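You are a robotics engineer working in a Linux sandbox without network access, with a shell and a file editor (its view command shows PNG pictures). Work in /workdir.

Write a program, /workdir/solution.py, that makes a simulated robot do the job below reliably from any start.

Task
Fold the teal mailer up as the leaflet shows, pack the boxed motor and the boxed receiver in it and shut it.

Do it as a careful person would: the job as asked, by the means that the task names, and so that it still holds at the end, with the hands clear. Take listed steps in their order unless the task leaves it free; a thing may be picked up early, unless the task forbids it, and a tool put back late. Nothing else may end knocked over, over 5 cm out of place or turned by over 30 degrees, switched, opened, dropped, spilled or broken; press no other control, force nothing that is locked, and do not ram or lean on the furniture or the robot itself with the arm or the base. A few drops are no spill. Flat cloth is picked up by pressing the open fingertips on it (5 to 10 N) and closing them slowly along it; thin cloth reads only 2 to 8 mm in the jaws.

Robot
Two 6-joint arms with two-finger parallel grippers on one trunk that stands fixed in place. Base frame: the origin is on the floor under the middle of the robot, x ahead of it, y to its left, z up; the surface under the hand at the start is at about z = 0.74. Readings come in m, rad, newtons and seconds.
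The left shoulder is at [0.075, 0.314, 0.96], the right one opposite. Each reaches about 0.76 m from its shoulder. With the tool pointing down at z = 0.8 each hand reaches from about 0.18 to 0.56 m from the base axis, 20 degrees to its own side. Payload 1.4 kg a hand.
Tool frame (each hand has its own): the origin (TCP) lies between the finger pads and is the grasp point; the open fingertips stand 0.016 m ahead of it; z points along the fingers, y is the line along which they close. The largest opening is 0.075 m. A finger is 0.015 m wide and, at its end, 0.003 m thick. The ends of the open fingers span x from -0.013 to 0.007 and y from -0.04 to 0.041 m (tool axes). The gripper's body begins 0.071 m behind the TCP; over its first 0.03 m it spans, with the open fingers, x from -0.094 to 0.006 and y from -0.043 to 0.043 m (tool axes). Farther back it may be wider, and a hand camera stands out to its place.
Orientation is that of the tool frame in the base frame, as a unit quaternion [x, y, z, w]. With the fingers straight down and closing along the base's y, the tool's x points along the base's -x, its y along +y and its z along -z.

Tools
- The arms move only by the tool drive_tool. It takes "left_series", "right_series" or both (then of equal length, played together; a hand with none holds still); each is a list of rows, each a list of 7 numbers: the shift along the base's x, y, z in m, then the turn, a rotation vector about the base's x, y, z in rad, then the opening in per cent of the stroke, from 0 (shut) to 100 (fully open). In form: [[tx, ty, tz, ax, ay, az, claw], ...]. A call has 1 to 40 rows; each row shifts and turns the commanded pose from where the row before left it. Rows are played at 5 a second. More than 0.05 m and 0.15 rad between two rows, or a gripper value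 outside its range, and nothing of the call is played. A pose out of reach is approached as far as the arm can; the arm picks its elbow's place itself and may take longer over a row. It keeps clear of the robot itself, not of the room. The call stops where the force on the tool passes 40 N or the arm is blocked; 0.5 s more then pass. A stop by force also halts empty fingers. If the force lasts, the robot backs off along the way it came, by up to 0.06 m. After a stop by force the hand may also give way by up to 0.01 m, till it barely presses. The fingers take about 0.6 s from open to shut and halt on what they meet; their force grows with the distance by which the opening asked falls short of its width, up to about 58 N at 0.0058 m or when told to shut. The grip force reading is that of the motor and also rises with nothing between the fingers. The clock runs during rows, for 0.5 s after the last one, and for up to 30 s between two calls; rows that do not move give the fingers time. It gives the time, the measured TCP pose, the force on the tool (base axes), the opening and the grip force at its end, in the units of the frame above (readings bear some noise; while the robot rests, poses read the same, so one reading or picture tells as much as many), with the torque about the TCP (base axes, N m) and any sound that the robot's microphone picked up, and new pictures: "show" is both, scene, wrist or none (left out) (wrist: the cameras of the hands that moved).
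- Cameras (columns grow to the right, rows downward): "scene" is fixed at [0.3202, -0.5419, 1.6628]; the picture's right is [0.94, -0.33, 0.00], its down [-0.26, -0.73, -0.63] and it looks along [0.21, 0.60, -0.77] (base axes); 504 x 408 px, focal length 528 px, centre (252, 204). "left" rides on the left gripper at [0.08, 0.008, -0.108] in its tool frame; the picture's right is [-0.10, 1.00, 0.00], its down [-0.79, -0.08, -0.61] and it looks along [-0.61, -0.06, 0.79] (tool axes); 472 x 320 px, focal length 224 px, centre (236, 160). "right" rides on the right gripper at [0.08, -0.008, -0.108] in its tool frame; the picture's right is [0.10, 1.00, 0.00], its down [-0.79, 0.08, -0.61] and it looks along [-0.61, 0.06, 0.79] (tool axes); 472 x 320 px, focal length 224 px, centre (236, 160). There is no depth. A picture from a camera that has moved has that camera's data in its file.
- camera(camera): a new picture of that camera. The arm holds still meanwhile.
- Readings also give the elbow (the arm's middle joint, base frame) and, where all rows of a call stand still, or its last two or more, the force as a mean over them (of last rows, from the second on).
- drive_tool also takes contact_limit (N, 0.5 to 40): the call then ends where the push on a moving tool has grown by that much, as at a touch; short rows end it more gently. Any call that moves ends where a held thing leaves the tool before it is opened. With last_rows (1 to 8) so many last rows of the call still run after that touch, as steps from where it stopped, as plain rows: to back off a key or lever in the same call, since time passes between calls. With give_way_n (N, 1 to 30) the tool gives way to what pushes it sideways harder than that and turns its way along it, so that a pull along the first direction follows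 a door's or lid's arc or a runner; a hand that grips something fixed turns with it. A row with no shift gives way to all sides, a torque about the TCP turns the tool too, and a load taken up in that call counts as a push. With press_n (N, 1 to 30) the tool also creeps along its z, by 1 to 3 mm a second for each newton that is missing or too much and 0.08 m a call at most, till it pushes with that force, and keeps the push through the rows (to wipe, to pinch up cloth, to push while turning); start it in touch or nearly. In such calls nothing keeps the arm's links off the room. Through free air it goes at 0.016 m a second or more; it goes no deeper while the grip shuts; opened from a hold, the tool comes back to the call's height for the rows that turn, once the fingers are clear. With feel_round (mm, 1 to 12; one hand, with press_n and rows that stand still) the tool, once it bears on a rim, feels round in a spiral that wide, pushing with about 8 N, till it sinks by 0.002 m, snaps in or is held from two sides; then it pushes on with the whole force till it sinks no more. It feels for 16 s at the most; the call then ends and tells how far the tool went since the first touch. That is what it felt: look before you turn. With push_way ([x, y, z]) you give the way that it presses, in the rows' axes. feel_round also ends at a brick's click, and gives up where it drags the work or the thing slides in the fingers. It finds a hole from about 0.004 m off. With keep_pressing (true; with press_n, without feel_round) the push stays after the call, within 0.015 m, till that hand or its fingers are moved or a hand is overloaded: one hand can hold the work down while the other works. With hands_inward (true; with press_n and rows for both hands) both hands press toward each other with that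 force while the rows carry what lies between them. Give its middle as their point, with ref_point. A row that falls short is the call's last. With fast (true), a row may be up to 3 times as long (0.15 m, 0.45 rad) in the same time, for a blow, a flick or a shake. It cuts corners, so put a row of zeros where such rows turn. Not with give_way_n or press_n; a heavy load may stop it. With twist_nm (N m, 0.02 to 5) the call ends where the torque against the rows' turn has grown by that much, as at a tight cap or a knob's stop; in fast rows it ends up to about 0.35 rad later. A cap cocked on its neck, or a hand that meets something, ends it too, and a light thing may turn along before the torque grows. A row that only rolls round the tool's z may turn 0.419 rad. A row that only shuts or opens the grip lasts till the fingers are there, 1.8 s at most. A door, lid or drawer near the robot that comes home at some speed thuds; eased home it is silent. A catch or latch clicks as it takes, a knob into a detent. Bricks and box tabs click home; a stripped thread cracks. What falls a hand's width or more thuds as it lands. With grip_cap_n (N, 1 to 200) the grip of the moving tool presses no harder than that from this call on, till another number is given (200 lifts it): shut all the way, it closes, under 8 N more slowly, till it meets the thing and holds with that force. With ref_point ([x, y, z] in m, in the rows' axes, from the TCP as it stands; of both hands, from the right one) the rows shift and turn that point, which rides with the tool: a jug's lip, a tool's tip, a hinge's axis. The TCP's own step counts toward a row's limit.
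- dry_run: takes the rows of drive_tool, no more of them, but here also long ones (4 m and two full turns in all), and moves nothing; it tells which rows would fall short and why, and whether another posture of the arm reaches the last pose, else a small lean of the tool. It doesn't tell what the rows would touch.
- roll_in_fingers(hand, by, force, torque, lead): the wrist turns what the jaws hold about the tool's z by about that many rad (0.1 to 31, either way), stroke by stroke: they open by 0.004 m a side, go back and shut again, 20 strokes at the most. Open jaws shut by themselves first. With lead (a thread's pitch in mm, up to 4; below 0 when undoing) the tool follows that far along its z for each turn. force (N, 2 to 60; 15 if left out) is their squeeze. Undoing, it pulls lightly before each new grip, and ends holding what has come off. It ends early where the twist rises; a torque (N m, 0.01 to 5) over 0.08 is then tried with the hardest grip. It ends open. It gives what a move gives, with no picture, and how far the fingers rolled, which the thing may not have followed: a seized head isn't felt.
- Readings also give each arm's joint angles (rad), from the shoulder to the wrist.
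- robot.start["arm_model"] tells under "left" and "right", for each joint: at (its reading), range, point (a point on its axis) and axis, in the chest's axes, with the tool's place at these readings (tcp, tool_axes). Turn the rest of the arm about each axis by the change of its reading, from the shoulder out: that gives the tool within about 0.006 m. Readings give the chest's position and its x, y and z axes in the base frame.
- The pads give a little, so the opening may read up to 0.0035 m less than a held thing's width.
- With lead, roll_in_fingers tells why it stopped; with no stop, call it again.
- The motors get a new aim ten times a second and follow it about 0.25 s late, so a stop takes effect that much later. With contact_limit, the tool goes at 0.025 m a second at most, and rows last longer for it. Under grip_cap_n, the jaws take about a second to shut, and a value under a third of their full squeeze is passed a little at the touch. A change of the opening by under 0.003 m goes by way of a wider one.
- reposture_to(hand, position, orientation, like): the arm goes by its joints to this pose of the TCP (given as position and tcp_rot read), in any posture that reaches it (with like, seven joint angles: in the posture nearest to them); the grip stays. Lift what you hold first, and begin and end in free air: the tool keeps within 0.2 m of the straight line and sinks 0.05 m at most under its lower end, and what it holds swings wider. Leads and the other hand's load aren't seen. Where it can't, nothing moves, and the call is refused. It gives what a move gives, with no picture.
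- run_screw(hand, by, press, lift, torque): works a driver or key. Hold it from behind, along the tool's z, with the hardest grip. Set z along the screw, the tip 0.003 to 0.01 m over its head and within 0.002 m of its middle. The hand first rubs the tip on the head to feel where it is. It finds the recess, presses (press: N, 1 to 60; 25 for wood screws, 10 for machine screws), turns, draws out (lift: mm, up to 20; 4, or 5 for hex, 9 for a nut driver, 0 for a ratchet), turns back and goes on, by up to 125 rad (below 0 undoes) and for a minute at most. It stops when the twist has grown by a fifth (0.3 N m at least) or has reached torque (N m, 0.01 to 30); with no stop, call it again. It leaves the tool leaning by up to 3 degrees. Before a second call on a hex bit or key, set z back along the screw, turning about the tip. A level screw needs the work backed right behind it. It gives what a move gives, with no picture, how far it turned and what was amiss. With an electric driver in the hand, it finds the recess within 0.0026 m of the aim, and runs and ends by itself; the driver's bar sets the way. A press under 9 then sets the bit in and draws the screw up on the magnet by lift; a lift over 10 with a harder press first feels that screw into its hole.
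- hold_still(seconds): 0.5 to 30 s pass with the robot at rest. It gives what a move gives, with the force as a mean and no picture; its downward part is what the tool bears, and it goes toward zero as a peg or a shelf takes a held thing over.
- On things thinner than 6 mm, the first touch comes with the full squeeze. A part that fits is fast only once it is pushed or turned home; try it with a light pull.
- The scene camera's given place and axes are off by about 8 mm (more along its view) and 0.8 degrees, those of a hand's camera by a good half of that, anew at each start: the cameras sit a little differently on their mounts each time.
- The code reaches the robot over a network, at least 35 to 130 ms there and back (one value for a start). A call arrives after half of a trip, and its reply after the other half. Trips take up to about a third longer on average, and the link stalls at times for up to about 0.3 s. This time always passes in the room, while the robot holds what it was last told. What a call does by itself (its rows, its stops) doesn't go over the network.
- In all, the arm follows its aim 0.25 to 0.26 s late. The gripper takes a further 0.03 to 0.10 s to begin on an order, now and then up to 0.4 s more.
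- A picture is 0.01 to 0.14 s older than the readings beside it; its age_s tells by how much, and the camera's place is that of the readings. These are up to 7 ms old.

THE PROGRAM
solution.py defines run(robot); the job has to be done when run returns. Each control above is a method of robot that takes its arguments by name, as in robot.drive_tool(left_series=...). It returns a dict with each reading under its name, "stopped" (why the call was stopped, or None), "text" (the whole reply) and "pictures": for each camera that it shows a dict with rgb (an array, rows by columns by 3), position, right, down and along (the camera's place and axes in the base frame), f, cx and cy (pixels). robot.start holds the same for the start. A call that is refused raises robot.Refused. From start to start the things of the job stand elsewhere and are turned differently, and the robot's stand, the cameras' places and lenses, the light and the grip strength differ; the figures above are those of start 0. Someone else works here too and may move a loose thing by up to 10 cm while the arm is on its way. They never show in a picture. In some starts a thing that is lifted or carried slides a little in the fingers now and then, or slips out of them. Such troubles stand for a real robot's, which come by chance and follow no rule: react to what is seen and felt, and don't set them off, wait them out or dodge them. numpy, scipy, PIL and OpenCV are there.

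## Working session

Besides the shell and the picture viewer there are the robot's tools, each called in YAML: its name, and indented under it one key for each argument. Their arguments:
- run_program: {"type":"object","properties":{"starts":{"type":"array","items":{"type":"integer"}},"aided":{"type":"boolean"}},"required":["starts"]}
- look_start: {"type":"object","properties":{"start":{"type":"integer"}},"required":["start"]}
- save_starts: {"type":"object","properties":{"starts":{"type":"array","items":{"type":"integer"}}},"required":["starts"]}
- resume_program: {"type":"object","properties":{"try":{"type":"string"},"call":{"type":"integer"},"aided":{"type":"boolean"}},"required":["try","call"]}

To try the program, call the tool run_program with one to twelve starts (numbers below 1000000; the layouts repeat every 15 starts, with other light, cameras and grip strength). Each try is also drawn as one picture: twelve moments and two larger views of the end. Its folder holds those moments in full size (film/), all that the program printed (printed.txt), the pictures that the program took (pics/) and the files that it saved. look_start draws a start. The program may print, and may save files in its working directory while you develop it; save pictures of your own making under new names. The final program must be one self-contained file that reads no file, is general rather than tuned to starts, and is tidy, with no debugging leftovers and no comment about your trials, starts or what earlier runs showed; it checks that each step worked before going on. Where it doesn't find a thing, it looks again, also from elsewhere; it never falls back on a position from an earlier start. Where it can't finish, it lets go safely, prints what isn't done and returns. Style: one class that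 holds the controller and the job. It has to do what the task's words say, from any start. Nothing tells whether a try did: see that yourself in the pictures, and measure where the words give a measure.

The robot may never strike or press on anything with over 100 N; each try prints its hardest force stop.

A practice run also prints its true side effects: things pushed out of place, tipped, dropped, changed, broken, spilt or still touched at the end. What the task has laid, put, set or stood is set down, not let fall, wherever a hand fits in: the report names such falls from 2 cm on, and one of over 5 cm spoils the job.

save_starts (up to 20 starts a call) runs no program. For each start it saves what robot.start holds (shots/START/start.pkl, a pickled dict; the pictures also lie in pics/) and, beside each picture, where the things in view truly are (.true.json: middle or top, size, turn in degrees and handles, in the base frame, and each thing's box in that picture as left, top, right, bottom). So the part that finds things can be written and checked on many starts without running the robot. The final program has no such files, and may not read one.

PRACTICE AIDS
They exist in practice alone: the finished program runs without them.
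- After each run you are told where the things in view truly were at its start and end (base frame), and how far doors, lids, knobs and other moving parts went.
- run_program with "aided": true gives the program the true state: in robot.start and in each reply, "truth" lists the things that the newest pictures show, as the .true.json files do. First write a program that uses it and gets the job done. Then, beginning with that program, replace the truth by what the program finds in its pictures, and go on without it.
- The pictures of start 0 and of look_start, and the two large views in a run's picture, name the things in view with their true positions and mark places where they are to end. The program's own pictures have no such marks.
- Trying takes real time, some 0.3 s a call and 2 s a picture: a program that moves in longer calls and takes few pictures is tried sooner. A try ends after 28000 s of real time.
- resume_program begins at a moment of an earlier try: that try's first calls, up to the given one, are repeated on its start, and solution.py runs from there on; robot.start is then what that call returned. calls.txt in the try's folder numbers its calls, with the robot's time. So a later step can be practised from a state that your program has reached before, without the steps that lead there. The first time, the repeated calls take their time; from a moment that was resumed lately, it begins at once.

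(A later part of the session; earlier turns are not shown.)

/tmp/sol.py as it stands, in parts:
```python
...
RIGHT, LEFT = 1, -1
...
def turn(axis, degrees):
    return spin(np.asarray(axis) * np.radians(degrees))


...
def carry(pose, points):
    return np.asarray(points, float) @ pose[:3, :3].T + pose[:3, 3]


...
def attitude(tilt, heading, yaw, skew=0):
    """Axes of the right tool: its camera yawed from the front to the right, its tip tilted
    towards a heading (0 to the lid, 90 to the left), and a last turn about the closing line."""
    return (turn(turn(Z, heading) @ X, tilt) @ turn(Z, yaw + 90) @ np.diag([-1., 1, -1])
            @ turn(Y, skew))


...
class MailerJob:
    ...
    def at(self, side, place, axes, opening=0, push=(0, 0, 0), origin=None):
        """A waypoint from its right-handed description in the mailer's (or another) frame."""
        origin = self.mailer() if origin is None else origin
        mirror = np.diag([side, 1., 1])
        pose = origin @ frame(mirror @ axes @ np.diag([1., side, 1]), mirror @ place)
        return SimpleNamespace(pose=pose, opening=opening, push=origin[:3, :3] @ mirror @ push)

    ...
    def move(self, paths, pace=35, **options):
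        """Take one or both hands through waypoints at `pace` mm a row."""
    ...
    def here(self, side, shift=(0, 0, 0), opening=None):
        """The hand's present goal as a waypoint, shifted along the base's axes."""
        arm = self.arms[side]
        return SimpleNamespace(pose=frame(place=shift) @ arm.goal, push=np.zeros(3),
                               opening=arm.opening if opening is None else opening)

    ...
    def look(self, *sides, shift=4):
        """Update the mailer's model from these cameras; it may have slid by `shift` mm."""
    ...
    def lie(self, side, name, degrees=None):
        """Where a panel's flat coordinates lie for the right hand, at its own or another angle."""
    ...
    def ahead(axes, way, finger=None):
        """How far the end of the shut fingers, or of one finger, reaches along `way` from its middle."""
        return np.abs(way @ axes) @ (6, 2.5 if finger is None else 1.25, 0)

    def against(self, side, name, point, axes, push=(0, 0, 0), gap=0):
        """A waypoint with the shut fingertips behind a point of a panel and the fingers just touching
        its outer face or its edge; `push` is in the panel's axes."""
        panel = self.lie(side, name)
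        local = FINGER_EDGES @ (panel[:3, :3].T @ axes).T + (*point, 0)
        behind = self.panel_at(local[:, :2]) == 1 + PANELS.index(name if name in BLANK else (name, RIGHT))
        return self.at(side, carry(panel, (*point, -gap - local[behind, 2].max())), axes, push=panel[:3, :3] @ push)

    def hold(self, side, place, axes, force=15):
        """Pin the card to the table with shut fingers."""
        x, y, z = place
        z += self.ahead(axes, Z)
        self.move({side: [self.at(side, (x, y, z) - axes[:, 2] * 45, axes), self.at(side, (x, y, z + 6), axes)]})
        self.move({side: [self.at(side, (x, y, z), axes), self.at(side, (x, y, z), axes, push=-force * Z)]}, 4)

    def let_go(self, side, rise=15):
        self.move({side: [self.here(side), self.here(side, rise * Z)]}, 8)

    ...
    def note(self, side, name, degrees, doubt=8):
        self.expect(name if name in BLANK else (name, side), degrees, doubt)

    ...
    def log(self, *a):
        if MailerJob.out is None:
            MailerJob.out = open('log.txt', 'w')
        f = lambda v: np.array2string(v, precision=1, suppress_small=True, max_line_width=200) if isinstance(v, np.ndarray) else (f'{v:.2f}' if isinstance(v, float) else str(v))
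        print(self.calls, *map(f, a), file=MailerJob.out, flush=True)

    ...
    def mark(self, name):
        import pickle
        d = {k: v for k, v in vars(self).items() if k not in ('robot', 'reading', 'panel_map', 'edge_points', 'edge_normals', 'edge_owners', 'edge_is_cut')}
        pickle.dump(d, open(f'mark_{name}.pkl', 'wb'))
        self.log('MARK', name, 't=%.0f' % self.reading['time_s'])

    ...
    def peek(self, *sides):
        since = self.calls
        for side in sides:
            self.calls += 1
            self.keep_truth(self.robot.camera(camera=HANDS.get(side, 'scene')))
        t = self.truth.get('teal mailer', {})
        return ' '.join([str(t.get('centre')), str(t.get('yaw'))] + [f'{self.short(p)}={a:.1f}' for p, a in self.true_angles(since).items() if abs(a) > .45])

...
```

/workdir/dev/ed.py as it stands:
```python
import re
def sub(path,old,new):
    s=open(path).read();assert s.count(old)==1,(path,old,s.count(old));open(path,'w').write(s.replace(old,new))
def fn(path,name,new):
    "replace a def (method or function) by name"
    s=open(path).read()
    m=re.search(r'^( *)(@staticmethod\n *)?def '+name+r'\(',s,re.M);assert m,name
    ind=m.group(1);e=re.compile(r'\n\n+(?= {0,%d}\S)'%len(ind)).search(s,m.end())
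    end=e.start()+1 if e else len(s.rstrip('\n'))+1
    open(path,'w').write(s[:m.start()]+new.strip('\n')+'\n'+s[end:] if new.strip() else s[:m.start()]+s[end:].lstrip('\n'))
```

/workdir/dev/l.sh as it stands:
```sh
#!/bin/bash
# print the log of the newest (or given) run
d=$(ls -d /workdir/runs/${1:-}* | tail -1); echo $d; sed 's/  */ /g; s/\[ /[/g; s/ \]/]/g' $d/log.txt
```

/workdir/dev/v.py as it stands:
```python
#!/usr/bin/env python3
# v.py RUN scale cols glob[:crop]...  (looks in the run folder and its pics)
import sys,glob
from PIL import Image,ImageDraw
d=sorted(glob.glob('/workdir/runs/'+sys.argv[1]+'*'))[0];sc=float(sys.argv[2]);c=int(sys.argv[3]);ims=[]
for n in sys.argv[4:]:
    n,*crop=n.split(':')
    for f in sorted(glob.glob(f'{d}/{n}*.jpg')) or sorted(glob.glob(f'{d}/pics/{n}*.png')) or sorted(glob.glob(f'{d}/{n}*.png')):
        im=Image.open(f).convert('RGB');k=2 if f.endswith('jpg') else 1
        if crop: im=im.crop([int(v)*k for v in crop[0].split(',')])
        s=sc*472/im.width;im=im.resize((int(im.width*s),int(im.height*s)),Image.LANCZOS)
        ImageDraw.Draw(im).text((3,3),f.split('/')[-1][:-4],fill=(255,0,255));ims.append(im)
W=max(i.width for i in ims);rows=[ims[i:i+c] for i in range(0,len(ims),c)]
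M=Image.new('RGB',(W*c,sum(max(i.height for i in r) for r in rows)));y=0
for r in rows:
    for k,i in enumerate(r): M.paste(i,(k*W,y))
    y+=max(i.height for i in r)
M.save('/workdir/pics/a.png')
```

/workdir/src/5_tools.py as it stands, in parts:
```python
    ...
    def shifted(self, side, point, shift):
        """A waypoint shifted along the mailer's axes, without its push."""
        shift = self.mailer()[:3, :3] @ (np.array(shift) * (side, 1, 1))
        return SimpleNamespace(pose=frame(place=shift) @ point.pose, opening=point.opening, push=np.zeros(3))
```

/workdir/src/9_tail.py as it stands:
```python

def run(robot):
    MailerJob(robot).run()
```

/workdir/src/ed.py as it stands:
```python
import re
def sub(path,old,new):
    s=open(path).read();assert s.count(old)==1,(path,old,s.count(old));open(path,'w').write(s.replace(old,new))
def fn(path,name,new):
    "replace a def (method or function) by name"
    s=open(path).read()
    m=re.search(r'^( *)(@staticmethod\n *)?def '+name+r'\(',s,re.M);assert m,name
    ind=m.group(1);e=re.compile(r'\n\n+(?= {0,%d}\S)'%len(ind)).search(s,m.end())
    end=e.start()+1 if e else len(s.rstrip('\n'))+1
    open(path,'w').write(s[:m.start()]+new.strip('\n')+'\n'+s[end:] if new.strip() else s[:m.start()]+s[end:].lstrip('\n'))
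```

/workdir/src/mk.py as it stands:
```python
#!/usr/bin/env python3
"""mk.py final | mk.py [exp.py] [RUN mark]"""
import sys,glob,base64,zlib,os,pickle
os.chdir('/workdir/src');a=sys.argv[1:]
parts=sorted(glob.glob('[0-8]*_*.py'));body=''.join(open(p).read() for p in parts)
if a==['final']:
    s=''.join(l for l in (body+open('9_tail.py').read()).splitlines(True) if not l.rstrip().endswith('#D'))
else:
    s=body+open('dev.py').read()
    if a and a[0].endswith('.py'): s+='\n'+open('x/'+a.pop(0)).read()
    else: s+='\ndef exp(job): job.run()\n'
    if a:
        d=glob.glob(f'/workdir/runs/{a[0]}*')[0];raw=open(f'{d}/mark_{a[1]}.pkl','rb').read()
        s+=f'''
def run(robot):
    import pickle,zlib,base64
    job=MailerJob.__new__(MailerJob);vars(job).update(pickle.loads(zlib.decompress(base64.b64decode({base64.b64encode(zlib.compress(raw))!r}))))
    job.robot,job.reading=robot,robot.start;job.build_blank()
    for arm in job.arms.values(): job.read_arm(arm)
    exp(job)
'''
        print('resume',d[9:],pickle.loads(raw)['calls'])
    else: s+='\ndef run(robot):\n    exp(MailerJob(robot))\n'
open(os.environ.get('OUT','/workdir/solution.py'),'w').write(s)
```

```bash
cd /workdir; dev/l.sh | cut -c1-200
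```

```text
/workdir/runs/043_start3
93 l [-20.7 9.7 34.5] e [1.3 -0.3 -1.5] F [-0.2 0. 0.3] w0
94 l [20.5 -5.1 13.] e [0.5 -0.1 1.4] F [-0.2 -0. -0.] w0
95 l [22.9 -7. -0.2] e [2.9 -2. -5.7] F [0.2 0.1 -14.4] w0
96 r [143.7 71.5 19.1] e [-0.3 1. 0.3] F [0.3 -0.1 0.3] w0
97 r [111.2 69. 12.5] e [-0.8 -1.5 -0.2] F [0.7 -0.6 0.3] w0
98 r [73.8 43.6 34.4] e [-0.3 1.1 -2.4] F [-1. 0. 0.] w0
99 [0.41, 0.002, 0.741] -89.0 back=44.7 lid=8.2 Rbe=107.3
100 r [102.6 50.6 30.2] e [-1. 0.3 0.1] F [0.7 -0.4 0.3] w0
101 r [142. 43.3 53.7] e [-1.6 -2. -1.4] F [1.6 -1.4 0.7] w0
102 r [199.9 -22.1 78.4] e [-0.1 -2.1 -1.6] F [0.4 -0.4 0.8] w0
103 LOOK [1] 0.96/134 [395.5 1.8] -88.4 d [-2.4 0.9] back=45(45) lid=8(8) Rbe=54~8(54)
103 MARK eared t=159
104 r [179.6 -14.9 11.7] e [0.2 -1.3 -0.4] F [0.2 -0.1 0.1] w60
105 LOOK [1] 0.74/76 [395. 1.6] -88.2 d [-0.5 -0.3] back=45(45) lid=8(8) Rbe=54(54)
106 r [180.3 -15.1 6.2] e [0.9 -1.6 0.1] F [-0.1 0. -4.1] w59
107 r [169.8 -16.2 6.9] e [-2.6 -2.7 0.8] F [-5.7 0.5 -3.9] w60
108 r [129.1 -14. 84.3] e [-16.9 -0.5 2.8] F [-0.3 0. -0.1] w59
109 [0.41, 0.002, 0.741] -89.0 back=44.7 lid=8.1 Rbe=53.7 Ro=0.7 Rt=-0.6 Ri=-0.7
110 r [185.3 -14. 47.1] e [-0.6 -0.5 1.] F [0. 0. -0.] w59
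111 LOOK [1] 0.89/102 [396.9 0.3] -88.7 d [2. -1.2] back=45(45) lid=8(8) Rbe=55(54)
111 MARK spried t=175
```

```bash
cd /workdir; ls runs/043_start3 runs/043_start3/pics; dev/v.py 043 1.5 2 v103 v105
```

```text
runs/043_start3:
calls.txt
film
film.png
log.txt
look_103.pkl
look_105.pkl
look_111.pkl
mark_eared.pkl
mark_spried.pkl
pics
printed.txt
solution.py
v103_r.jpg
v105_r.jpg
v111_r.jpg

runs/043_start3/pics:
128_right.json
128_right.png
132_right.json
132_right.png
134_right.json
134_right.png
139_right.json
139_right.png
142_right.json
142_right.png
```

View /workdir/pics/a.png

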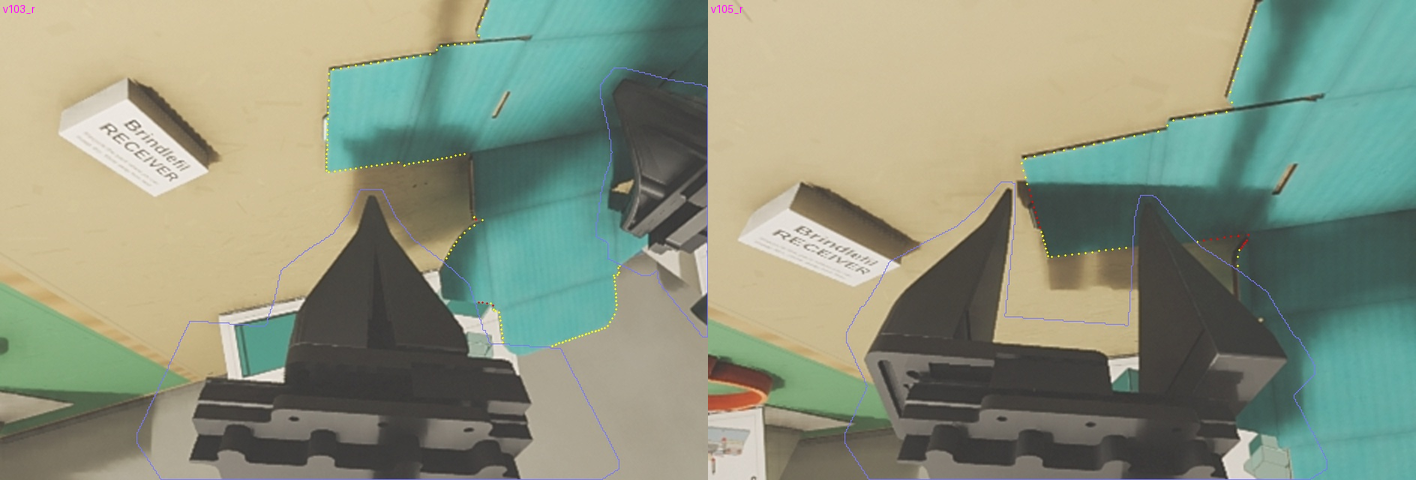

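```bash
cd /workdir/src; cat > x/a.py <<'E'
def pry(self, side, name, edge, outward, axes, force, slide, opening=60):
    lower = axes[:, 1] * -np.sign(axes[2, 1]) * (opening / 2 + 1.25)
    offset = outward * self.ahead(axes, outward, 1) + Z * self.ahead(axes, Z, 1) - lower
    def go(pace, *steps):
        path = []
        for angle, gap, rise, inward, up in steps:
            panel = self.lie(side, name, angle)
            path.append(self.at(side, carry(panel, edge) + offset + gap * outward + rise * Z, axes, opening, panel[:3, :3] @ (up * Z - inward * outward)))
        self.move({side: path}, pace)
    go(35, (0, 12, 25, 0, 0), (0, 7, 6, 0, 0))
    go(4, (0, 7, 0, 0, 0), (0, 7, 0, 0, -4))
    go(3, (0, 0, 0, 2.5, -4), (0, 0, 0, slide, -3.5));self.log(self.peek(side))
    go(3, (0, 0, 0, force, -1), (0, 0, 0, force, 0),(4,0,0,force,.3));self.log(self.peek(side))
    go(3, (12,0,0,force,.5));self.log(self.peek(side))
    go(6, (0, 0, 0, force / 2, 0), (0, 20, 5, 0, 0))

def exp(j):
    R,L=RIGHT,LEFT
    for y,a,f,s in [(-20,(8,90,-12,-18),3.5,6),(-25,(8,90,-12,-18),2.2,4),(0,(8,90,-12,-18),2.5,4),(-25,(20,90,-12,-18),2.5,4)]:
        j.log('----',y,a,f,s)
        pry(j,R,'outer',(200+3*(y==0),y,0),X,attitude(*a),f,s)
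E
./mk.py a.py 043 eared && ../dev/sim.py
```

```text
resume runs/043_start3 103
ok t=44
```

resume_program:
  try: "runs/043_start3"
  call: 103
  aided: true

```text
start 3: the program ran to its end; ended at 201 s after 36 calls; force stops 0; side effects: mb box is still touched; picture: runs/044_start3/film.png
truly, at the start (base frame, m): teal mailer middle [0.452, -0.034, 0.741], turned -96.0 degrees; boxed motor middle [0.39, 0.242, 0.75], turned 45.0 degrees; teal mailer inside top [0.456, -0.034, 0.743], turned -96.0 degrees; boxed receiver middle [0.404, -0.3, 0.748], turned 23.0 degrees; teal mailer right front ear middle [0.371, -0.125, 0.741], turned to -0.0 degrees (shut 90.0, open 0.0); teal mailer right inner wall middle [0.434, -0.208, 0.741], turned to -0.0 degrees (shut 90.0, open 0.0); teal mailer right wall top middle [0.437, -0.177, 0.741], turned to -0.0 degrees (shut 90.0, open 0.0); teal mailer right outer wall middle [0.441, -0.145, 0.741], turned to -0.0 degrees (shut 90.0, open 0.0); teal mailer left front ear middle [0.39, 0.072, 0.741], turned to -0.0 degrees (shut 90.0, open 0.0); teal mailer front wall middle [0.379, -0.026, 0.741], turned to 0.0 degrees (shut 90.0, open 0.0); teal mailer right back ear middle [0.513, -0.139, 0.741], turned to 0.0 degrees (shut 90.0, open 0.0); teal mailer left outer wall middle [0.462, 0.078, 0.741], turned to -0.0 degrees (shut 90.0, open 0.0); teal mailer left wall top middle [0.466, 0.11, 0.741], turned to -0.0 degrees (shut 90.0, open 0.0); teal mailer left inner wall middle [0.469, 0.14, 0.741], turned to -0.0 degrees (shut 90.0, open 0.0); teal mailer back wall middle [0.524, -0.041, 0.741], turned to -0.0 degrees (shut 90.0, open 0.0); teal mailer right lid wing middle [0.586, -0.14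, 0.741], turned to 0.0 degrees (shut 90.0, open 0.0)
truly, at the end (base frame, m): teal mailer middle [0.41, 0.002, 0.741], turned -89.0 degrees; boxed motor middle [0.39, 0.242, 0.75], turned 45.0 degrees; teal mailer inside top [0.414, 0.002, 0.743], turned -89.0 degrees; boxed receiver middle [0.404, -0.3, 0.748], turned 23.0 degrees; teal mailer right inner wall middle [0.413, -0.173, 0.742], turned to 0.0 degrees (shut 90.0, open 0.0); teal mailer right wall top middle [0.412, -0.142, 0.742], turned to -0.0 degrees (shut 90.0, open 0.0); teal mailer back wall middle [0.475, 0.003, 0.762], turned to 45.0 degrees (shut 90.0, open 0.0); teal mailer front wall middle [0.337, 0.001, 0.742], turned to 0.1 degrees (shut 90.0, open 0.0); teal mailer left outer wall middle [0.408, 0.114, 0.742], turned to 0.1 degrees (shut 90.0, open 0.0); teal mailer right outer wall middle [0.412, -0.11, 0.742], turned to 0.0 degrees (shut 90.0, open 0.0); teal mailer left back ear middle [0.472, 0.102, 0.761], turned to 0.1 degrees (shut 90.0, open 0.0); teal mailer left front ear middle [0.337, 0.1, 0.742], turned to 0.0 degrees (shut 90.0, open 0.0); teal mailer left wall top middle [0.407, 0.146, 0.742], turned to -0.0 degrees (shut 90.0, open 0.0); teal mailer right front ear middle [0.34, -0.098, 0.742], turned to 0.0 degrees (shut 90.0, open 0.0); teal mailer right back ear middle [0.464, -0.089, 0.771], turned to 52.8 degrees (shut 90.0, open 0.0); teal mailer lid middle [0.52, 0.004, 0.816], turned to 8.2 degrees (shut 90.0, open 0.0)
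truly, parts that move: teal mailer right front ear turns from 90 (shut) to 0 (open) degrees: -0 at the start, -0 to -0 on the way, 0 at the end; teal mailer right inner wall turns from 90 (shut) to 0 (open) degrees: -0 at the start, -0 to 4.9 on the way, 0 at the end; teal mailer right wall top turns from 90 (shut) to 0 (open) degrees: -0 at the start, -0 to 5.4 on the way, -0 at the end; teal mailer right outer wall turns from 90 (shut) to 0 (open) degrees: -0 at the start, -0 to 6.9 on the way, 0 at the end; teal mailer left front ear turns from 90 (shut) to 0 (open) degrees: -0 at the start, -0 to -0 on the way, 0 at the end; teal mailer front wall turns from 90 (shut) to 0 (open) degrees: 0 at the start, 0 to 0.1 on the way, 0.1 at the end; teal mailer right back ear turns from 90 (shut) to 0 (open) degrees: 0 at the start, 0 to 106.3 on the way, 52.8 at the end; teal mailer left outer wall turns from 90 (shut) to 0 (open) degrees: -0 at the start, -0 to 0.1 on the way, 0.1 at the end
```

```bash
cd /workdir; dev/l.sh | cut -c1-200
```

```text
/workdir/runs/044_start3
103 ---- -20 (8, 90, -12, -18) 3.50 6
104 r [179.8 -14.4 12.5] e [0.4 -0.9 0.4] F [-0.1 0.2 -0.6] w60
105 r [179.7 -16. 5.1] e [0.3 -2.5 -1.] F [0.2 -0.4 -2.1] w60
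106 r [170.5 -16.7 5.9] e [-1.9 -3.2 -0.2] F [-5.7 0.3 -3.1] w60
107 [0.41, 0.002, 0.741] -89.0 back=45.0 lid=8.2 Rbe=52.9
108 r [171.2 -15.8 12.8] e [-1. -2.3 -1.4] F [-3. -0.4 2.] w60
109 [0.41, 0.002, 0.741] -89.0 back=45.0 lid=8.2 Rbe=52.9 Ro=2.5 Rt=0.8 Ri=0.5
110 r [168.8 -16.4 29.4] e [-1.4 -2.9 -1.] F [-3. -0.2 1.1] w60
111 [0.41, 0.002, 0.741] -89.0 back=45.0 lid=8.2 Rbe=52.9 Ro=6.2 Rt=5.4 Ri=4.9
112 r [190.4 -14.8 10.8] e [-2. -1.3 -0.3] F [0.3 0.3 -0.1] w59
112 ---- -25 (8, 90, -12, -18) 2.20 4
113 r [178.2 -20. 11.3] e [-1.2 -1.5 -0.8] F [0.4 -0.1 1.1] w59
114 r [179. -21. 5.4] e [-0.4 -2.5 -0.7] F [0.3 -0.2 -2.5] w60
115 r [175.4 -21.2 5.2] e [3. -2.7 -0.8] F [-4.8 0.6 -3.9] w60
116 [0.41, 0.002, 0.741] -89.0 back=45.0 lid=8.2 Rbe=52.8
117 r [171.6 -21.3 14.] e [-0.5 -2.8 -0.2] F [-2.1 0.4 0.2] w60
118 [0.41, 0.002, 0.741] -89.0 back=45.0 lid=8.2 Rbe=52.8 Ro=2.8 Rt=1.1 Ri=0.8
119 r [169. -21.8 28.5] e [-1.1 -3.3 -2.] F [-1.7 -0.4 2.5] w60
120 [0.41, 0.002, 0.741] -89.0 back=45.0 lid=8.2 Rbe=52.8 Ro=6.3 Rt=4.8 Ri=4.3
121 r [192.3 -23.6 9.5] e [-0. -5.1 -1.6] F [0.5 -0.2 1.1] w60
121 ---- 0 (8, 90, -12, -18) 2.50 4
122 r [181. 3.6 11.1] e [-1.3 -2.9 -1.] F [0.7 -0.7 2.5] w60
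123 r [182.1 3.3 5.2] e [-0.2 -3.2 -0.9] F [0.4 -0.5 -2.1] w60
124 r [174. 2.2 5.9] e [-1.4 -4.3 -0.2] F [-3.8 0.4 -3.2] w60
125 [0.41, 0.002, 0.741] -89.0 back=45.0 lid=8.2 Rbe=52.8
126 r [174.1 2.7 12.] e [-1.1 -3.8 -2.5] F [-2.1 0.1 1.7] w60
127 [0.41, 0.002, 0.741] -89.0 back=45.0 lid=8.2 Rbe=52.8 Ro=2.3 Rt=0.7
128 r [172. 2.6 29.4] e [-1.1 -3.9 -1.7] F [-2.3 0.4 0.6] w60
129 [0.41, 0.002, 0.741] -89.0 back=45.0 lid=8.2 Rbe=52.8 Ro=6.9 Rt=4.4 Ri=3.9
130 r [194.6 4. 8.6] e [-0.8 -2.5 -2.5] F [0.5 -0.1 0.7] w60
130 ---- -25 (20, 90, -12, -18) 2.50 4
131 r [182.5 -18.4 16.8] e [1.3 0.1 -1.4] F [0.2 -0.5 1.2] w60
132 r [182.3 -20.9 11.1] e [1.2 -2.4 -1.1] F [0.3 -0.3 -2.2] w59
133 r [179.6 -20.9 10.8] e [5.4 -2.4 -1.4] F [-4.7 -0.2 -1.5] w60
134 [0.41, 0.002, 0.741] -89.0 back=45.0 lid=8.2 Rbe=52.8 Ri=0.5
135 r [172.8 -19.1 19.2] e [-1.2 -0.6 -1.1] F [-1.2 -0.8 4.4] w60
136 [0.41, 0.002, 0.741] -89.0 back=45.0 lid=8.2 Rbe=52.8 Ro=2.3 Rt=0.9 Ri=0.7
137 r [161.9 -17.7 38.4] e [-10. 0.8 1.9] F [0.6 -0.9 2.9] w60
138 [0.41, 0.002, 0.741] -89.0 back=45.0 lid=8.2 Rbe=52.8 Ro=0.5 Rt=1.2 Ri=1.3
139 r [191.9 -20.9 17.2] e [-2.2 -2.4 -0.] F [0.2 0.5 -1.1] w60
```

```bash
cd /workdir/src; cat > x/lib.py <<'E'
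def put(j,S,o,t,i):
    j.note(S,'outer',o);j.note(S,'top',t);j.note(S,'inner',i)

def curl(self, side, y=-24, axes=attitude(8,90,-12,-18), opening=50):
    lower = axes[:, 1] * -np.sign(axes[2, 1]) * (opening / 2 + 1.25)
    offset = X * self.ahead(axes, X, 1) + Z * self.ahead(axes, Z, 1) - lower
    def go(pace, *steps):
        path = []
        for angles, gap, rise, inward, up in steps:
            put(self,side,*angles)
            path.append(self.at(side, carry(self.lie(side,'inner'), (200,y,0)) + offset + gap * X + rise * Z, axes, opening, up * Z - inward * X))
        self.move({side: path}, pace)
    F=(0,0,0)
    go(35, (F, 12, 35, 0, 0), (F, 7, 6, 0, 0))
    self.look(side)
    go(4, (F, 7, 0, 0, 0), (F, 7, 0, 0, -4))
    go(3, (F, 0, 0, 2.5, -4), (F, 0, 0, 5, -3.5))
    go(4, (F, 0, 0, 3, -1), (F, 0, 0, 3, 0),((3,1,1),0,0,3,.3),((6,6,6),0,0,3,.3),((12,16,15),0,0,3,0));self.log(self.peek(side))
    go(5, ((20,28,26),0,-3,2.5,0),((30,34,30),0,-8,2.5,0));self.log(self.peek(side))
    go(10, ((20,24,22),0,-5,0,0),((14,16,15),8,0,0,0),((14,16,15),20,25,0,0))
    put(self,side,14,16,15)

def roll(j,S,y=0):
    def poke(o,force,gap=0):
        put(j,S,o,max(t0,force*6),max(i0,force*5))
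        return j.against(S,'inner',(180,y),attitude(48,90,0,-20),force*Z,gap)
    def fork(o,t,i,opening,tilt,force,net=0):
        put(j,S,o,t,i);P=j.lie(S,'inner');U=carry(P,(179,y,-np.interp(o+t+i,(200,270),(3,0))))
        if opening is None:
            d=U-(84.5,y,np.interp(i,(10,90),(32,27)));opening=np.linalg.norm(d);tilt=np.degrees(np.arctan2(d[2],-d[0]))
        A=attitude(tilt,90,0,-np.interp(o+t+i,(100,180),(20,30)))
        return j.at(S,U+turn(Y,tilt)@X*opening/2,A,opening,P[:3,2]*force-net*X)
    rest,t0,i0=[j.angle((n,S)) for n in ('outer','top','inner')];p=poke(rest,0,5)
    j.move({S:[j.shifted(S,p,(45,0,45)),j.shifted(S,p,(25,0,0))]});j.move({S:[p]},6)
    t0+=8;i0+=8
    j.move({S:[poke(o,1.5) for o in np.arange(rest+5,70,8)]},8);j.log(j.peek(-S))
    for grp in [[(76,24,20,14,48,1.6),(83,24,20,28,48,1.8),(90,26,20,42,48,2)],[(90,35,22,50,47,3),(90,45,28,54,45,3)],[(90,55,35,None,0,3.3),(90,62,45,None,0,3.3)],
                [(90,68,52,None,0,3.5,1.5),(90,72,60,None,0,3.5,3)],[(90,78,68,None,0,3.5,4),(90,84,76,None,0,3.5,5)],[(90,88,84,None,0,3.5,5),(90,90,90,None,0,3.5,5)]]:
        path=[fork(*g) for g in grp];j.move({S:path},6);j.log(grp[-1][:3],j.peek(-S))
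    p=path[-1];p.opening=0
    j.move({S:[p,p,p,p]},6,grip_cap_n=25);j.log('shut',j.peek(-S))
    j.move({S:[j.here(S,opening=36)]*3+[j.here(S,(0,0,70),36)]},10,grip_cap_n=200);j.log('free',j.peek(-S,S))

E
cat > x/a.py <<'E'
def exp(j):
    R,L=RIGHT,LEFT
    j.let_go(L,30);j.hold(L,(30,-10,3),attitude(40,85,10),14)
    curl(j,R)
    j.look(R)
    j.mark('spried')
    roll(j,R)
    j.mark('rolled')
E
python3 - <<'E'
from ed import *
sub('mk.py',"s+='\\n'+open('x/'+a.pop(0)).read()","s+='\\n'+open('x/lib.py').read()+open('x/'+a.pop(0)).read()")
E
./mk.py a.py 043 eared && ../dev/sim.py
```

```text
resume runs/043_start3 103
ok t=47
```

resume_program:
  try: "runs/043_start3"
  call: 103
  aided: true

```text
start 3: the program ran to its end; ended at 208 s after 34 calls; force stops 0; side effects: mb box is still touched; picture: runs/045_start3/film.png
truly, at the start (base frame, m): teal mailer middle [0.452, -0.034, 0.741], turned -96.0 degrees; boxed motor middle [0.39, 0.242, 0.75], turned 45.0 degrees; teal mailer inside top [0.456, -0.034, 0.743], turned -96.0 degrees; boxed receiver middle [0.404, -0.3, 0.748], turned 23.0 degrees; teal mailer right front ear middle [0.371, -0.125, 0.741], turned to -0.0 degrees (shut 90.0, open 0.0); teal mailer right inner wall middle [0.434, -0.208, 0.741], turned to -0.0 degrees (shut 90.0, open 0.0); teal mailer right wall top middle [0.437, -0.177, 0.741], turned to -0.0 degrees (shut 90.0, open 0.0); teal mailer right outer wall middle [0.441, -0.145, 0.741], turned to -0.0 degrees (shut 90.0, open 0.0); teal mailer left front ear middle [0.39, 0.072, 0.741], turned to -0.0 degrees (shut 90.0, open 0.0); teal mailer front wall middle [0.379, -0.026, 0.741], turned to 0.0 degrees (shut 90.0, open 0.0); teal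 mailer right back ear middle [0.513, -0.139, 0.741], turned to 0.0 degrees (shut 90.0, open 0.0); teal mailer left outer wall middle [0.462, 0.078, 0.741], turned to -0.0 degrees (shut 90.0, open 0.0); teal mailer left wall top middle [0.466, 0.11, 0.741], turned to -0.0 degrees (shut 90.0, open 0.0); teal mailer left inner wall middle [0.469, 0.14, 0.741], turned to -0.0 degrees (shut 90.0, open 0.0); teal mailer back wall middle [0.524, -0.041, 0.741], turned to -0.0 degrees (shut 90.0, open 0.0); teal mailer right lid wing middle [0.586, -0.14, 0.741], turned to 0.0 degrees (shut 90.0, open 0.0)
truly, at the end (base frame, m): teal mailer middle [0.41, 0.002, 0.741], turned -89.0 degrees; boxed motor middle [0.39, 0.242, 0.75], turned 45.0 degrees; teal mailer inside top [0.414, 0.002, 0.743], turned -89.0 degrees; boxed receiver middle [0.404, -0.3, 0.748], turned 23.0 degrees; teal mailer right inner wall middle [0.412, -0.119, 0.797], turned to 2.3 degrees (shut 90.0, open 0.0); teal mailer left outer wall middle [0.408, 0.114, 0.742], turned to 0.1 degrees (shut 90.0, open 0.0); teal mailer front wall middle [0.337, 0.0, 0.742], turned to 0.1 degrees (shut 90.0, open 0.0); teal mailer left front ear middle [0.337, 0.099, 0.742], turned to 0.0 degrees (shut 90.0, open 0.0); teal mailer back wall middle [0.477, 0.003, 0.758], turned to 36.2 degrees (shut 90.0, open 0.0); teal mailer left back ear middle [0.474, 0.102, 0.757], turned to 0.1 degrees (shut 90.0, open 0.0); teal mailer right wall top middle [0.412, -0.132, 0.769], turned to 88.1 degrees (shut 90.0, open 0.0); teal mailer left wall top middle [0.407, 0.146, 0.742], turned to -0.0 degrees (shut 90.0, open 0.0); teal mailer right outer wall middle [0.412, -0.108, 0.754], turned to 24.9 degrees (shut 90.0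, open 0.0); teal mailer right back ear middle [0.47, -0.092, 0.767], turned to 40.3 degrees (shut 90.0, open 0.0); teal mailer right front ear middle [0.34, -0.099, 0.742], turned to 0.0 degrees (shut 90.0, open 0.0); teal mailer left inner wall middle [0.407, 0.176, 0.742], turned to -0.0 degrees (shut 90.0, open 0.0)
truly, parts that move: teal mailer right front ear turns from 90 (shut) to 0 (open) degrees: -0 at the start, -0 to -0 on the way, 0 at the end; teal mailer right inner wall turns from 90 (shut) to 0 (open) degrees: -0 at the start, -0 to 15.2 on the way, 2.3 at the end; teal mailer right wall top turns from 90 (shut) to 0 (open) degrees: -0 at the start, -0 to 148.4 on the way, 88.1 at the end; teal mailer right outer wall turns from 90 (shut) to 0 (open) degrees: -0 at the start, -0 to 51.1 on the way, 24.9 at the end; teal mailer left front ear turns from 90 (shut) to 0 (open) degrees: -0 at the start, -0 to -0 on the way, 0 at the end; teal mailer front wall turns from 90 (shut) to 0 (open) degrees: 0 at the start, 0 to 0.1 on the way, 0.1 at the end; teal mailer right back ear turns from 90 (shut) to 0 (open) degrees: 0 at the start, 0 to 57.8 on the way, 40.3 at the end; teal mailer left outer wall turns from 90 (shut) to 0 (open) degrees: -0 at the start, -0 to 0.1 on the way, 0.1 at the end
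```

```bash
cd /workdir; dev/l.sh | cut -c1-200
```

```text
/workdir/runs/045_start3
104 l [18.5 -3.5 34.4] e [-0.6 -1. -1.2] F [0.9 -0. 1.2] w0
105 l [29.8 -10.9 12.6] e [-0.2 -0.9 1.1] F [-0. 0.1 -0.2] w0
106 l [32.2 -10.1 0.7] e [2.2 -0.1 -4.9] F [0.8 -0.3 -12.1] w0
107 r [184.1 -20.7 10.4] e [-0.2 -2.2 -1.1] F [0.4 -0.3 0.8] w50
108 LOOK [1] 0.76/78 [395.8 1.3] -88.3 d [0.3 -0.5] back=45(45) lid=8 Rbe=53(53)
109 r [185.3 -22.8 4.9] e [1.1 -4.3 -0.5] F [-0.1 0.3 -4.3] w49
110 r [175.7 -23.2 5.] e [-1.5 -4.7 -0.4] F [-4.9 0.8 -3.6] w50
111 r [161.4 -22.7 56.9] e [-0.5 -4.1 -0.1] F [-2.8 0.3 0.4] w50
112 [0.41, 0.002, 0.741] -89.0 back=45.0 Rbe=52.8 Ro=12.9 Rt=14.0 Ri=13.0
113 r [103.5 -20.7 87.1] e [-7.1 -2.2 0.6] F [-1.1 0.2 0.7] w50
114 [0.41, 0.002, 0.741] -89.0 back=45.0 Rbe=52.8 Ro=21.8 Rt=65.7 Ri=13.3
115 r [179.6 -19.7 86.7] e [-0.6 -1.2 1.2] F [-0.1 0.4 -0.5] w50
116 LOOK [1] 0.91/124 [397.9 -0.3] -88.8 d [2.1 -1.6] back=45(45) lid=8 Rbe=54(53) Ro=6(6) Rt=32~5(31)
116 MARK spried t=182
117 r [206.8 -1.2 17.2] e [-0.1 -1.2 -1.3] F [0.2 -0.5 0.1] w0
118 r [180.1 -1.4 18.2] e [-1.7 -1.4 -0.3] F [1.2 -0.9 0.6] w0
119 r [91.7 -4.6 90.5] e [-1.6 -4.6 -1.6] F [-0.2 0.1 0.3] w0
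120 [0.41, 0.002, 0.741] -89.0 back=44.6 Rbe=57.8 Ro=51.1 Rt=62.4 Ri=8.7
121 r [75. -3.4 73.7] e [0.6 -3.4 -0.8] F [-1.7 0.5 -1.3] w42
122 (90, 26, 20) [0.41, 0.002, 0.741] -89.0 back=43.9 Rbe=57.3 Ro=50.9 Rt=104.2 Ri=9.7
123 r [68.3 -1.9 57.1] e [0.1 -1.9 -0.8] F [-1.1 0.4 -2.8] w54
124 (90, 45, 28) [0.41, 0.002, 0.741] -89.0 back=41.9 Rbe=35.4 Ro=29.6 Rt=134.8 Ri=10.6
125 r [63.6 -1.1 46.8] e [-1.3 -1.1 3.6] F [-0.8 1.8 -5.5] w47
126 (90, 62, 45) [0.41, 0.002, 0.741] -89.0 back=34.6 Rbe=40.8 Ro=37.0 Rt=138.7 Ri=15.2
127 r [68.2 -3.1 34.2] e [0.7 -3.1 -1.2] F [-0.7 0.2 -2.5] w36
128 (90, 72, 60) [0.41, 0.002, 0.741] -89.0 back=36.3 Rbe=26.2 Ro=22.5 Rt=148.4 Ri=10.3
129 r [68.5 -2.2 29.8] e [-5.4 -2.2 0.8] F [-1. 0.5 -1.6] w21
130 (90, 84, 76) [0.41, 0.002, 0.741] -89.0 back=35.4 Rbe=28.3 Ro=24.6 Rt=148.1 Ri=9.8
131 r [69.2 0.3 29.4] e [-10.5 0.3 2.6] F [-0. 0.3 -0.5] w11
132 (90, 90, 90) [0.41, 0.002, 0.741] -89.0 back=35.2 Rbe=29.7 Ro=25.8 Rt=148.0 Ri=8.3
133 r [68.8 1.4 30.1] e [-10.9 1.4 3.3] F [-0.4 0.9 -1.7] w0
134 shut [0.41, 0.002, 0.741] -89.0 back=35.1 Rbe=30.9 Ro=27.0 Rt=147.7 Ri=8.0
135 r [79.8 -1.3 97.8] e [0.1 -1.3 1.] F [-0.4 0.5 -1.6] w36
137 free [0.41, 0.002, 0.741] -89.0 back=36.2 Rbe=40.3 Ro=24.9 Rt=88.1 Ri=2.3
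137 MARK rolled t=208
```

```bash
cd /workdir/src
python3 - <<'E'
from ed import *
sub('x/lib.py',"""    go(5, ((20,28,26),0,-3,2.5,0),((30,34,30),0,-8,2.5,0));self.log(self.peek(side))
    go(10, ((20,24,22),0,-5,0,0),((14,16,15),8,0,0,0),((14,16,15),20,25,0,0))
    put(self,side,14,16,15)""","""    go(5, ((18,32,13),0,-2,2.3,0),((28,46,12),0,-4,2,0),((50,52,12),0,-5,2,.3));self.log(self.peek(side))
    go(10, ((35,40,6),0,-4,0,0),((25,26,0),8,0,0,0),((25,26,0),20,25,0,0))
    put(self,side,25,26,1)""")
fn('x/lib.py','roll','''
def roll(j,S,y=0):
    def fork(o,T,b,a=None,gap=0):
        i=max(T-148,12 if not gap else 1);put(j,S,o,T-i,i)
        P,O=j.lie(S,'inner'),j.lie(S,'outer')
        U=carry(P,(140.2+b,y,-gap-np.interp(o+T,(200,260),(2.5,0))))
        opening,tilt,push=49,55,P[:3,2]*100/b*(not gap)
        if a:
            d=U-carry(O,(140.2-a,y,0));opening=np.linalg.norm(d);tilt=np.degrees(np.arctan2(d[2],-d[0]))
            push=push+O[:3,2]*max(0,np.interp(o,(55,90),(120,190))-100/b*(57*np.cos(np.radians(T))+b))/np.interp(T,(110,170),(57-a,40))
        A=attitude(tilt,90,0,-np.interp(o+T,(100,200),(20,30)))
        return j.at(S,U+turn(Y,tilt)@X*opening/2,A,opening,push)
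    o0,t0,i0=[j.angle((n,S)) for n in ('outer','top','inner')];p=fork(o0,t0+i0,45,gap=5)
    j.move({S:[j.shifted(S,p,(45,0,35)),j.shifted(S,p,(20,0,0))]});j.move({S:[p]},6)
    for grp in [[(o0+8,t0+16,45),(42,65,45)],[(50,80,45),(55,88,45,15)],[(72,95,45,15),(90,105,45,18)],[(90,125,44,24),(90,145,42,32)],[(90,155,41,36),(90,165,40,38)]]:
        path=[fork(*g) for g in grp];j.move({S:path},6);j.log(grp[-1][:3],j.peek(-S))
    j.mark('forked')
    squeeze(j,S,y)

def squeeze(j,S,y=0):
    def grip(o,opening,f=3):
        put(j,S,o,90,90);O=j.lie(S,'outer')
        return j.at(S,carry(O,(102,y,5)),attitude(90-o,90,0,-30),opening,O[:3,2]*f)
    j.move({S:[grip(90,14),grip(90,0),grip(90,0),grip(90,0)]},6,grip_cap_n=20);j.log('shut',j.peek(-S))
    j.move({S:[grip(90,0)]*4},6,grip_cap_n=200);j.log('shut',j.peek(-S))
    j.move({S:[grip(97,0)]},3);j.log('97',j.peek(-S))
    j.move({S:[grip(90,0,0)]},3)
    j.move({S:[j.here(S,opening=36)]*3+[j.here(S,(-30,0,70),36)]},10);j.log('free',j.peek(-S,S))
''')
E
./mk.py a.py 043 eared && ../dev/sim.py
```

```text
resume runs/043_start3 103
ok t=53
```

resume_program:
  try: "runs/043_start3"
  call: 103
  aided: true

```text
start 3: the program crashed; ended at 204 s after 24 calls; force stops 0; side effects: mb box is still touched; mb box right side is still touched; mb box right inner is still touched; picture: runs/046_start3/film.png
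truly, at the start (base frame, m): teal mailer middle [0.452, -0.034, 0.741], turned -96.0 degrees; boxed motor middle [0.39, 0.242, 0.75], turned 45.0 degrees; teal mailer inside top [0.456, -0.034, 0.743], turned -96.0 degrees; boxed receiver middle [0.404, -0.3, 0.748], turned 23.0 degrees; teal mailer right front ear middle [0.371, -0.125, 0.741], turned to -0.0 degrees (shut 90.0, open 0.0); teal mailer right inner wall middle [0.434, -0.208, 0.741], turned to -0.0 degrees (shut 90.0, open 0.0); teal mailer right wall top middle [0.437, -0.177, 0.741], turned to -0.0 degrees (shut 90.0, open 0.0); teal mailer right outer wall middle [0.441, -0.145, 0.741], turned to -0.0 degrees (shut 90.0, open 0.0); teal mailer left front ear middle [0.39, 0.072, 0.741], turned to -0.0 degrees (shut 90.0, open 0.0); teal mailer front wall middle [0.379, -0.026, 0.741], turned to 0.0 degrees (shut 90.0, open 0.0); teal mailer right back ear middle [0.513, -0.139, 0.741], turned to 0.0 degrees (shut 90.0, open 0.0); teal mailer left outer wall middle [0.462, 0.078, 0.741], turned to -0.0 degrees (shut 90.0, open 0.0); teal mailer left wall top middle [0.466, 0.11, 0.741], turned to -0.0 degrees (shut 90.0, open 0.0); teal mailer left inner wall middle [0.469, 0.14, 0.741], turned to -0.0 degrees (shut 90.0, open 0.0); teal mailer back wall middle [0.524, -0.041, 0.741], turned to -0.0 degrees (shut 90.0, open 0.0); teal mailer right lid wing middle [0.586, -0.14, 0.741], turned to 0.0 degrees (shut 90.0, open 0.0)
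truly, at the end (base frame, m): teal mailer middle [0.41, 0.011, 0.741], turned -89.0 degrees; boxed motor middle [0.389, 0.245, 0.75], turned 43.0 degrees; teal mailer inside top [0.414, 0.011, 0.743], turned -89.0 degrees; boxed receiver middle [0.403, -0.298, 0.748], turned 23.0 degrees; teal mailer right wall top middle [0.413, -0.074, 0.796], turned to 142.6 degrees (shut 90.0, open 0.0); teal mailer right outer wall middle [0.413, -0.075, 0.77], turned to 85.8 degrees (shut 90.0, open 0.0); teal mailer right inner wall middle [0.412, -0.053, 0.773], turned to -0.8 degrees (shut 90.0, open 0.0); teal mailer right back ear middle [0.468, -0.069, 0.772], turned to 85.7 degrees (shut 90.0, open 0.0); teal mailer front wall middle [0.338, 0.009, 0.742], turned to 0.1 degrees (shut 90.0, open 0.0); teal mailer left outer wall middle [0.407, 0.123, 0.742], turned to 0.1 degrees (shut 90.0, open 0.0); teal mailer back wall middle [0.478, 0.013, 0.758], turned to 34.6 degrees (shut 90.0, open 0.0); teal mailer right front ear middle [0.342, -0.09, 0.742], turned to 0.1 degrees (shut 90.0, open 0.0); teal mailer left front ear middle [0.336, 0.108, 0.742], turned to 0.1 degrees (shut 90.0, open 0.0); teal mailer left back ear middle [0.474, 0.111, 0.757], turned to 0.1 degrees (shut 90.0, open 0.0); teal mailer left wall top middle [0.407, 0.155, 0.742], turned to 0.0 degrees (shut 90.0, open 0.0); teal mailer right lid wing middle [0.536, -0.078, 0.802], turned to 0.1 degrees (shut 90.0, open 0.0)
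truly, parts that move: teal mailer right front ear turns from 90 (shut) to 0 (open) degrees: -0 at the start, -0 to 0.1 on the way, 0.1 at the end; teal mailer right inner wall turns from 90 (shut) to 0 (open) degrees: -0 at the start, -1 to 12.9 on the way, -0.8 at the end; teal mailer right wall top turns from 90 (shut) to 0 (open) degrees: -0 at the start, -0 to 142.6 on the way, 142.6 at the end; teal mailer right outer wall turns from 90 (shut) to 0 (open) degrees: -0 at the start, -0 to 118.2 on the way, 85.8 at the end; teal mailer left front ear turns from 90 (shut) to 0 (open) degrees: -0 at the start, -0 to 0.1 on the way, 0.1 at the end; teal mailer front wall turns from 90 (shut) to 0 (open) degrees: 0 at the start, 0 to 0.1 on the way, 0.1 at the end; teal mailer right back ear turns from 90 (shut) to 0 (open) degrees: 0 at the start, 0 to 135 on the way, 85.7 at the end; teal mailer left outer wall turns from 90 (shut) to 0 (open) degrees: -0 at the start, -0 to 0.1 on the way, 0.1 at the end
Traceback (most recent call last):
  File "solution.py", line 1028, in run
    exp(job)
    ~~~^^^^^
  File "solution.py", line 1020, in exp
    roll(j,R)
    ~~~~^^^^^
  File "solution.py", line 1000, in roll
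    path=[fork(*g) for g in grp];j.move({S:path},6);j.log(grp[-1][:3],j.peek(-S))
                                 ~~~~~~^^^^^^^^^^^^
  File "solution.py", line 299, in move
    raise Failed('an arm was stopped on its way')
<run_path>.Failed: an arm was stopped on its way
```

```bash
cd /workdir; dev/l.sh | cut -c1-200
```

```text
/workdir/runs/046_start3
104 l [18.5 -3.5 34.4] e [-0.6 -1. -1.2] F [0.9 -0. 1.2] w0
105 l [30.1 -9.7 12.5] e [0.1 0.3 1.] F [-0.1 -0.1 -0.1] w0
106 l [31.7 -9.9 0.9] e [1.7 0.1 -4.6] F [1. -0.3 -11.8] w0
107 r [184.1 -20.5 10.2] e [-0.1 -2. -1.2] F [0.4 -0.4 1.4] w50
108 LOOK [1] 0.77/77 [395.7 1.1] -88.4 d [0.2 -0.7] back=45(45) lid=8 Rbe=53(53)
109 r [185.1 -20.9 5.] e [0.9 -2.4 -0.4] F [-0. 0. -3.9] w49
110 r [175.9 -21.6 5.2] e [-1.3 -3.1 -0.2] F [-4.8 0.3 -3.1] w50
111 r [161.8 -21.3 56.9] e [-0.2 -2.8 -0.1] F [-2.9 0.3 -0.2] w50
112 [0.41, 0.002, 0.741] -89.0 back=45.0 Rbe=52.8 Ro=12.8 Rt=13.8 Ri=12.9
113 r [63.7 -14.8 105.4] e [-11.7 3.7 4.2] F [-0.3 -0.2 0.6] w50
114 [0.41, 0.002, 0.741] -89.0 back=45.0 Rbe=52.8 Ro=13.0 Rt=26.9 Ri=-1.0
115 r [169.8 -19.5 102.2] e [-1. -1. 0.7] F [0. 0.3 -0.4] w50
116 LOOK [1] 0.88/134 [397.7 -0.1] -88.6 d [1.9 -1.2] back=45(45) lid=8(8) Rbe=53(53) Ro=13(13) Rt=28~5(27)
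116 MARK spried t=184
117 r [215.1 1.4 24.] e [1.8 1.4 8.3] F [-2.8 1.8 -2.8] w49
118 r [200.8 6.1 24.1] e [7.5 6.1 8.4] F [-5.1 1.6 -3.4] w50
119 r [128.7 -3.2 62.9] e [-3. -3.2 -1.1] F [-0.6 -0.3 -0.4] w49
120 (42, 65, 45) [0.41, 0.002, 0.741] -89.0 back=45.0 Rbe=53.7 Ro=46.5 Rt=49.5 Ri=6.2
121 r [94.5 -4.1 55.6] e [-1.4 -4.1 -1.7] F [-0.2 -0.3 -0.6] w50
122 (55, 88, 45) [0.41, 0.002, 0.741] -89.0 back=43.7 Rbe=63.7 Ro=58.2 Rt=70.8 Ri=10.9
123 r [53.8 -3. 46.2] e [-7.8 -3. -0.1] F [-0.5 -0.4 -0.7] w48
124 (90, 105, 45) [0.41, 0.002, 0.741] -89.0 back=43.1 Rbe=102.5 Ro=99.4 Rt=84.8 Ri=8.8
125 r [51.1 -0. 35.7] e [-19.2 -0. 9.2] F [-2.8 2.9 -6.] w30
126 (90, 145, 42) [0.41, 0.002, 0.741] -89.0 back=37.0 Rbe=134.7 Ro=118.1 Rt=106.6 Ri=3.1
127 r [69.3 1.8 46.1] e [-7.7 1.8 25.3] F [-6.9 8.2 -17.1] w16 stopped in row 2 (right hand): the held thing left the tool; the commanded pose is now the measured one
```

```bash
cd /workdir; ls runs/046_start3/film runs/046_start3/pics | tr '\n' ' '; python3 - <<'E'
from PIL import Image
im=Image.open('runs/046_start3/film.png');print(im.size)
E
```

```text
runs/046_start3/film: 00_159s.png 01_159s.png 02_168s.png 03_168s.png 04_180s.png 05_180s.png 06_192s.png 07_192s.png 08_202s.png 09_202s.png 10_204s.png 11_204s.png  runs/046_start3/pics: 134_right.json 134_right.png 140_right.json 140_right.png 144_right.json 144_right.png 147_right.json 147_right.png 149_right.json 149_right.png 154_left.json 154_left.png 156_left.json 156_left.png 158_left.json 158_left.png 160_left.json 160_left.png (1280, 1000)
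```

View /workdir/runs/046_start3/film.png

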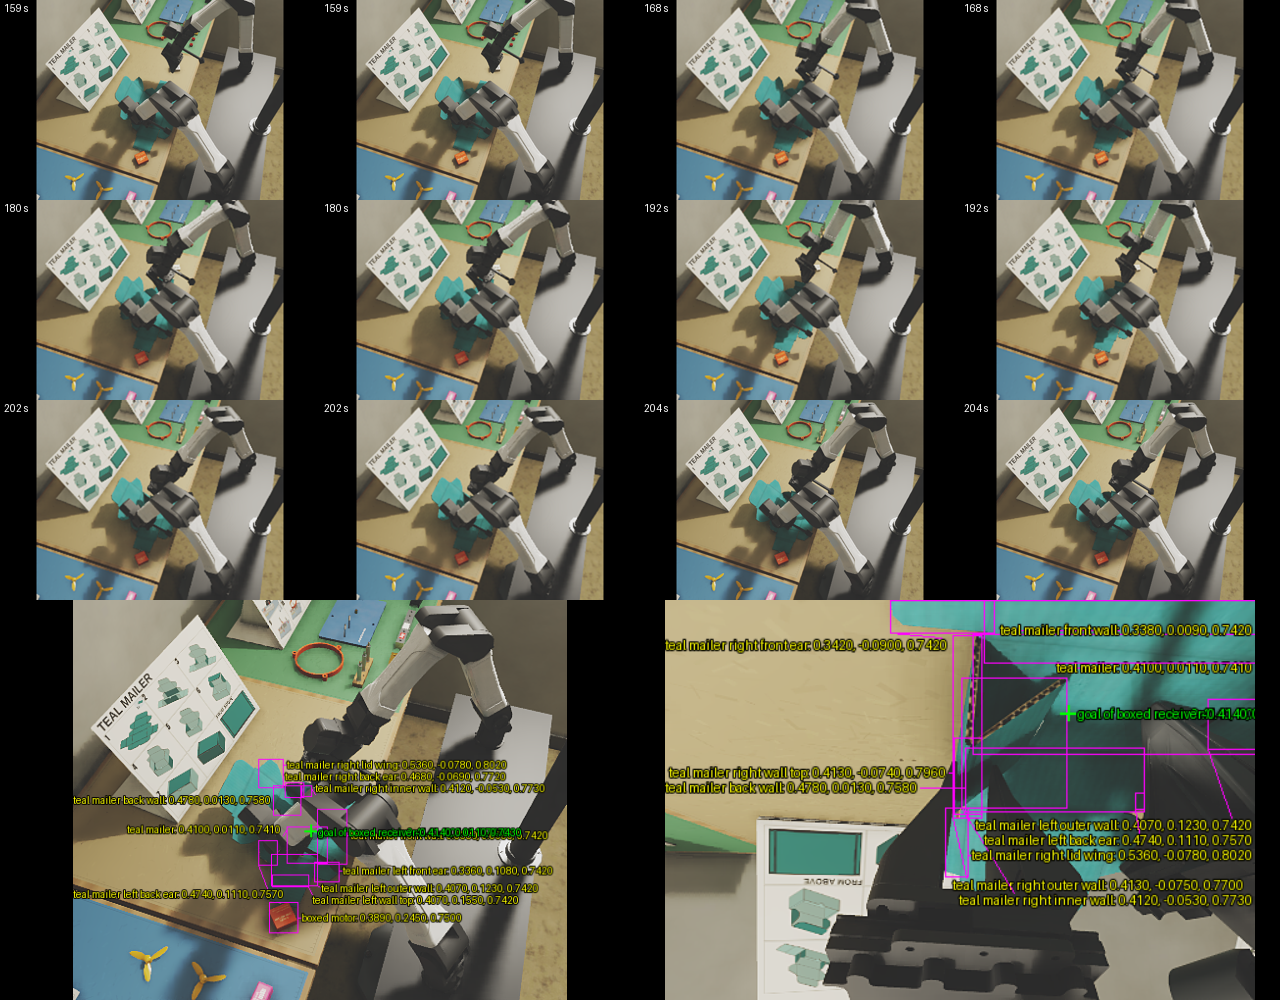

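```bash
cd /workdir; dev/v.py 046 1.4 2 156_left 158_left 160_left film/11
```

```text
(no output)
```

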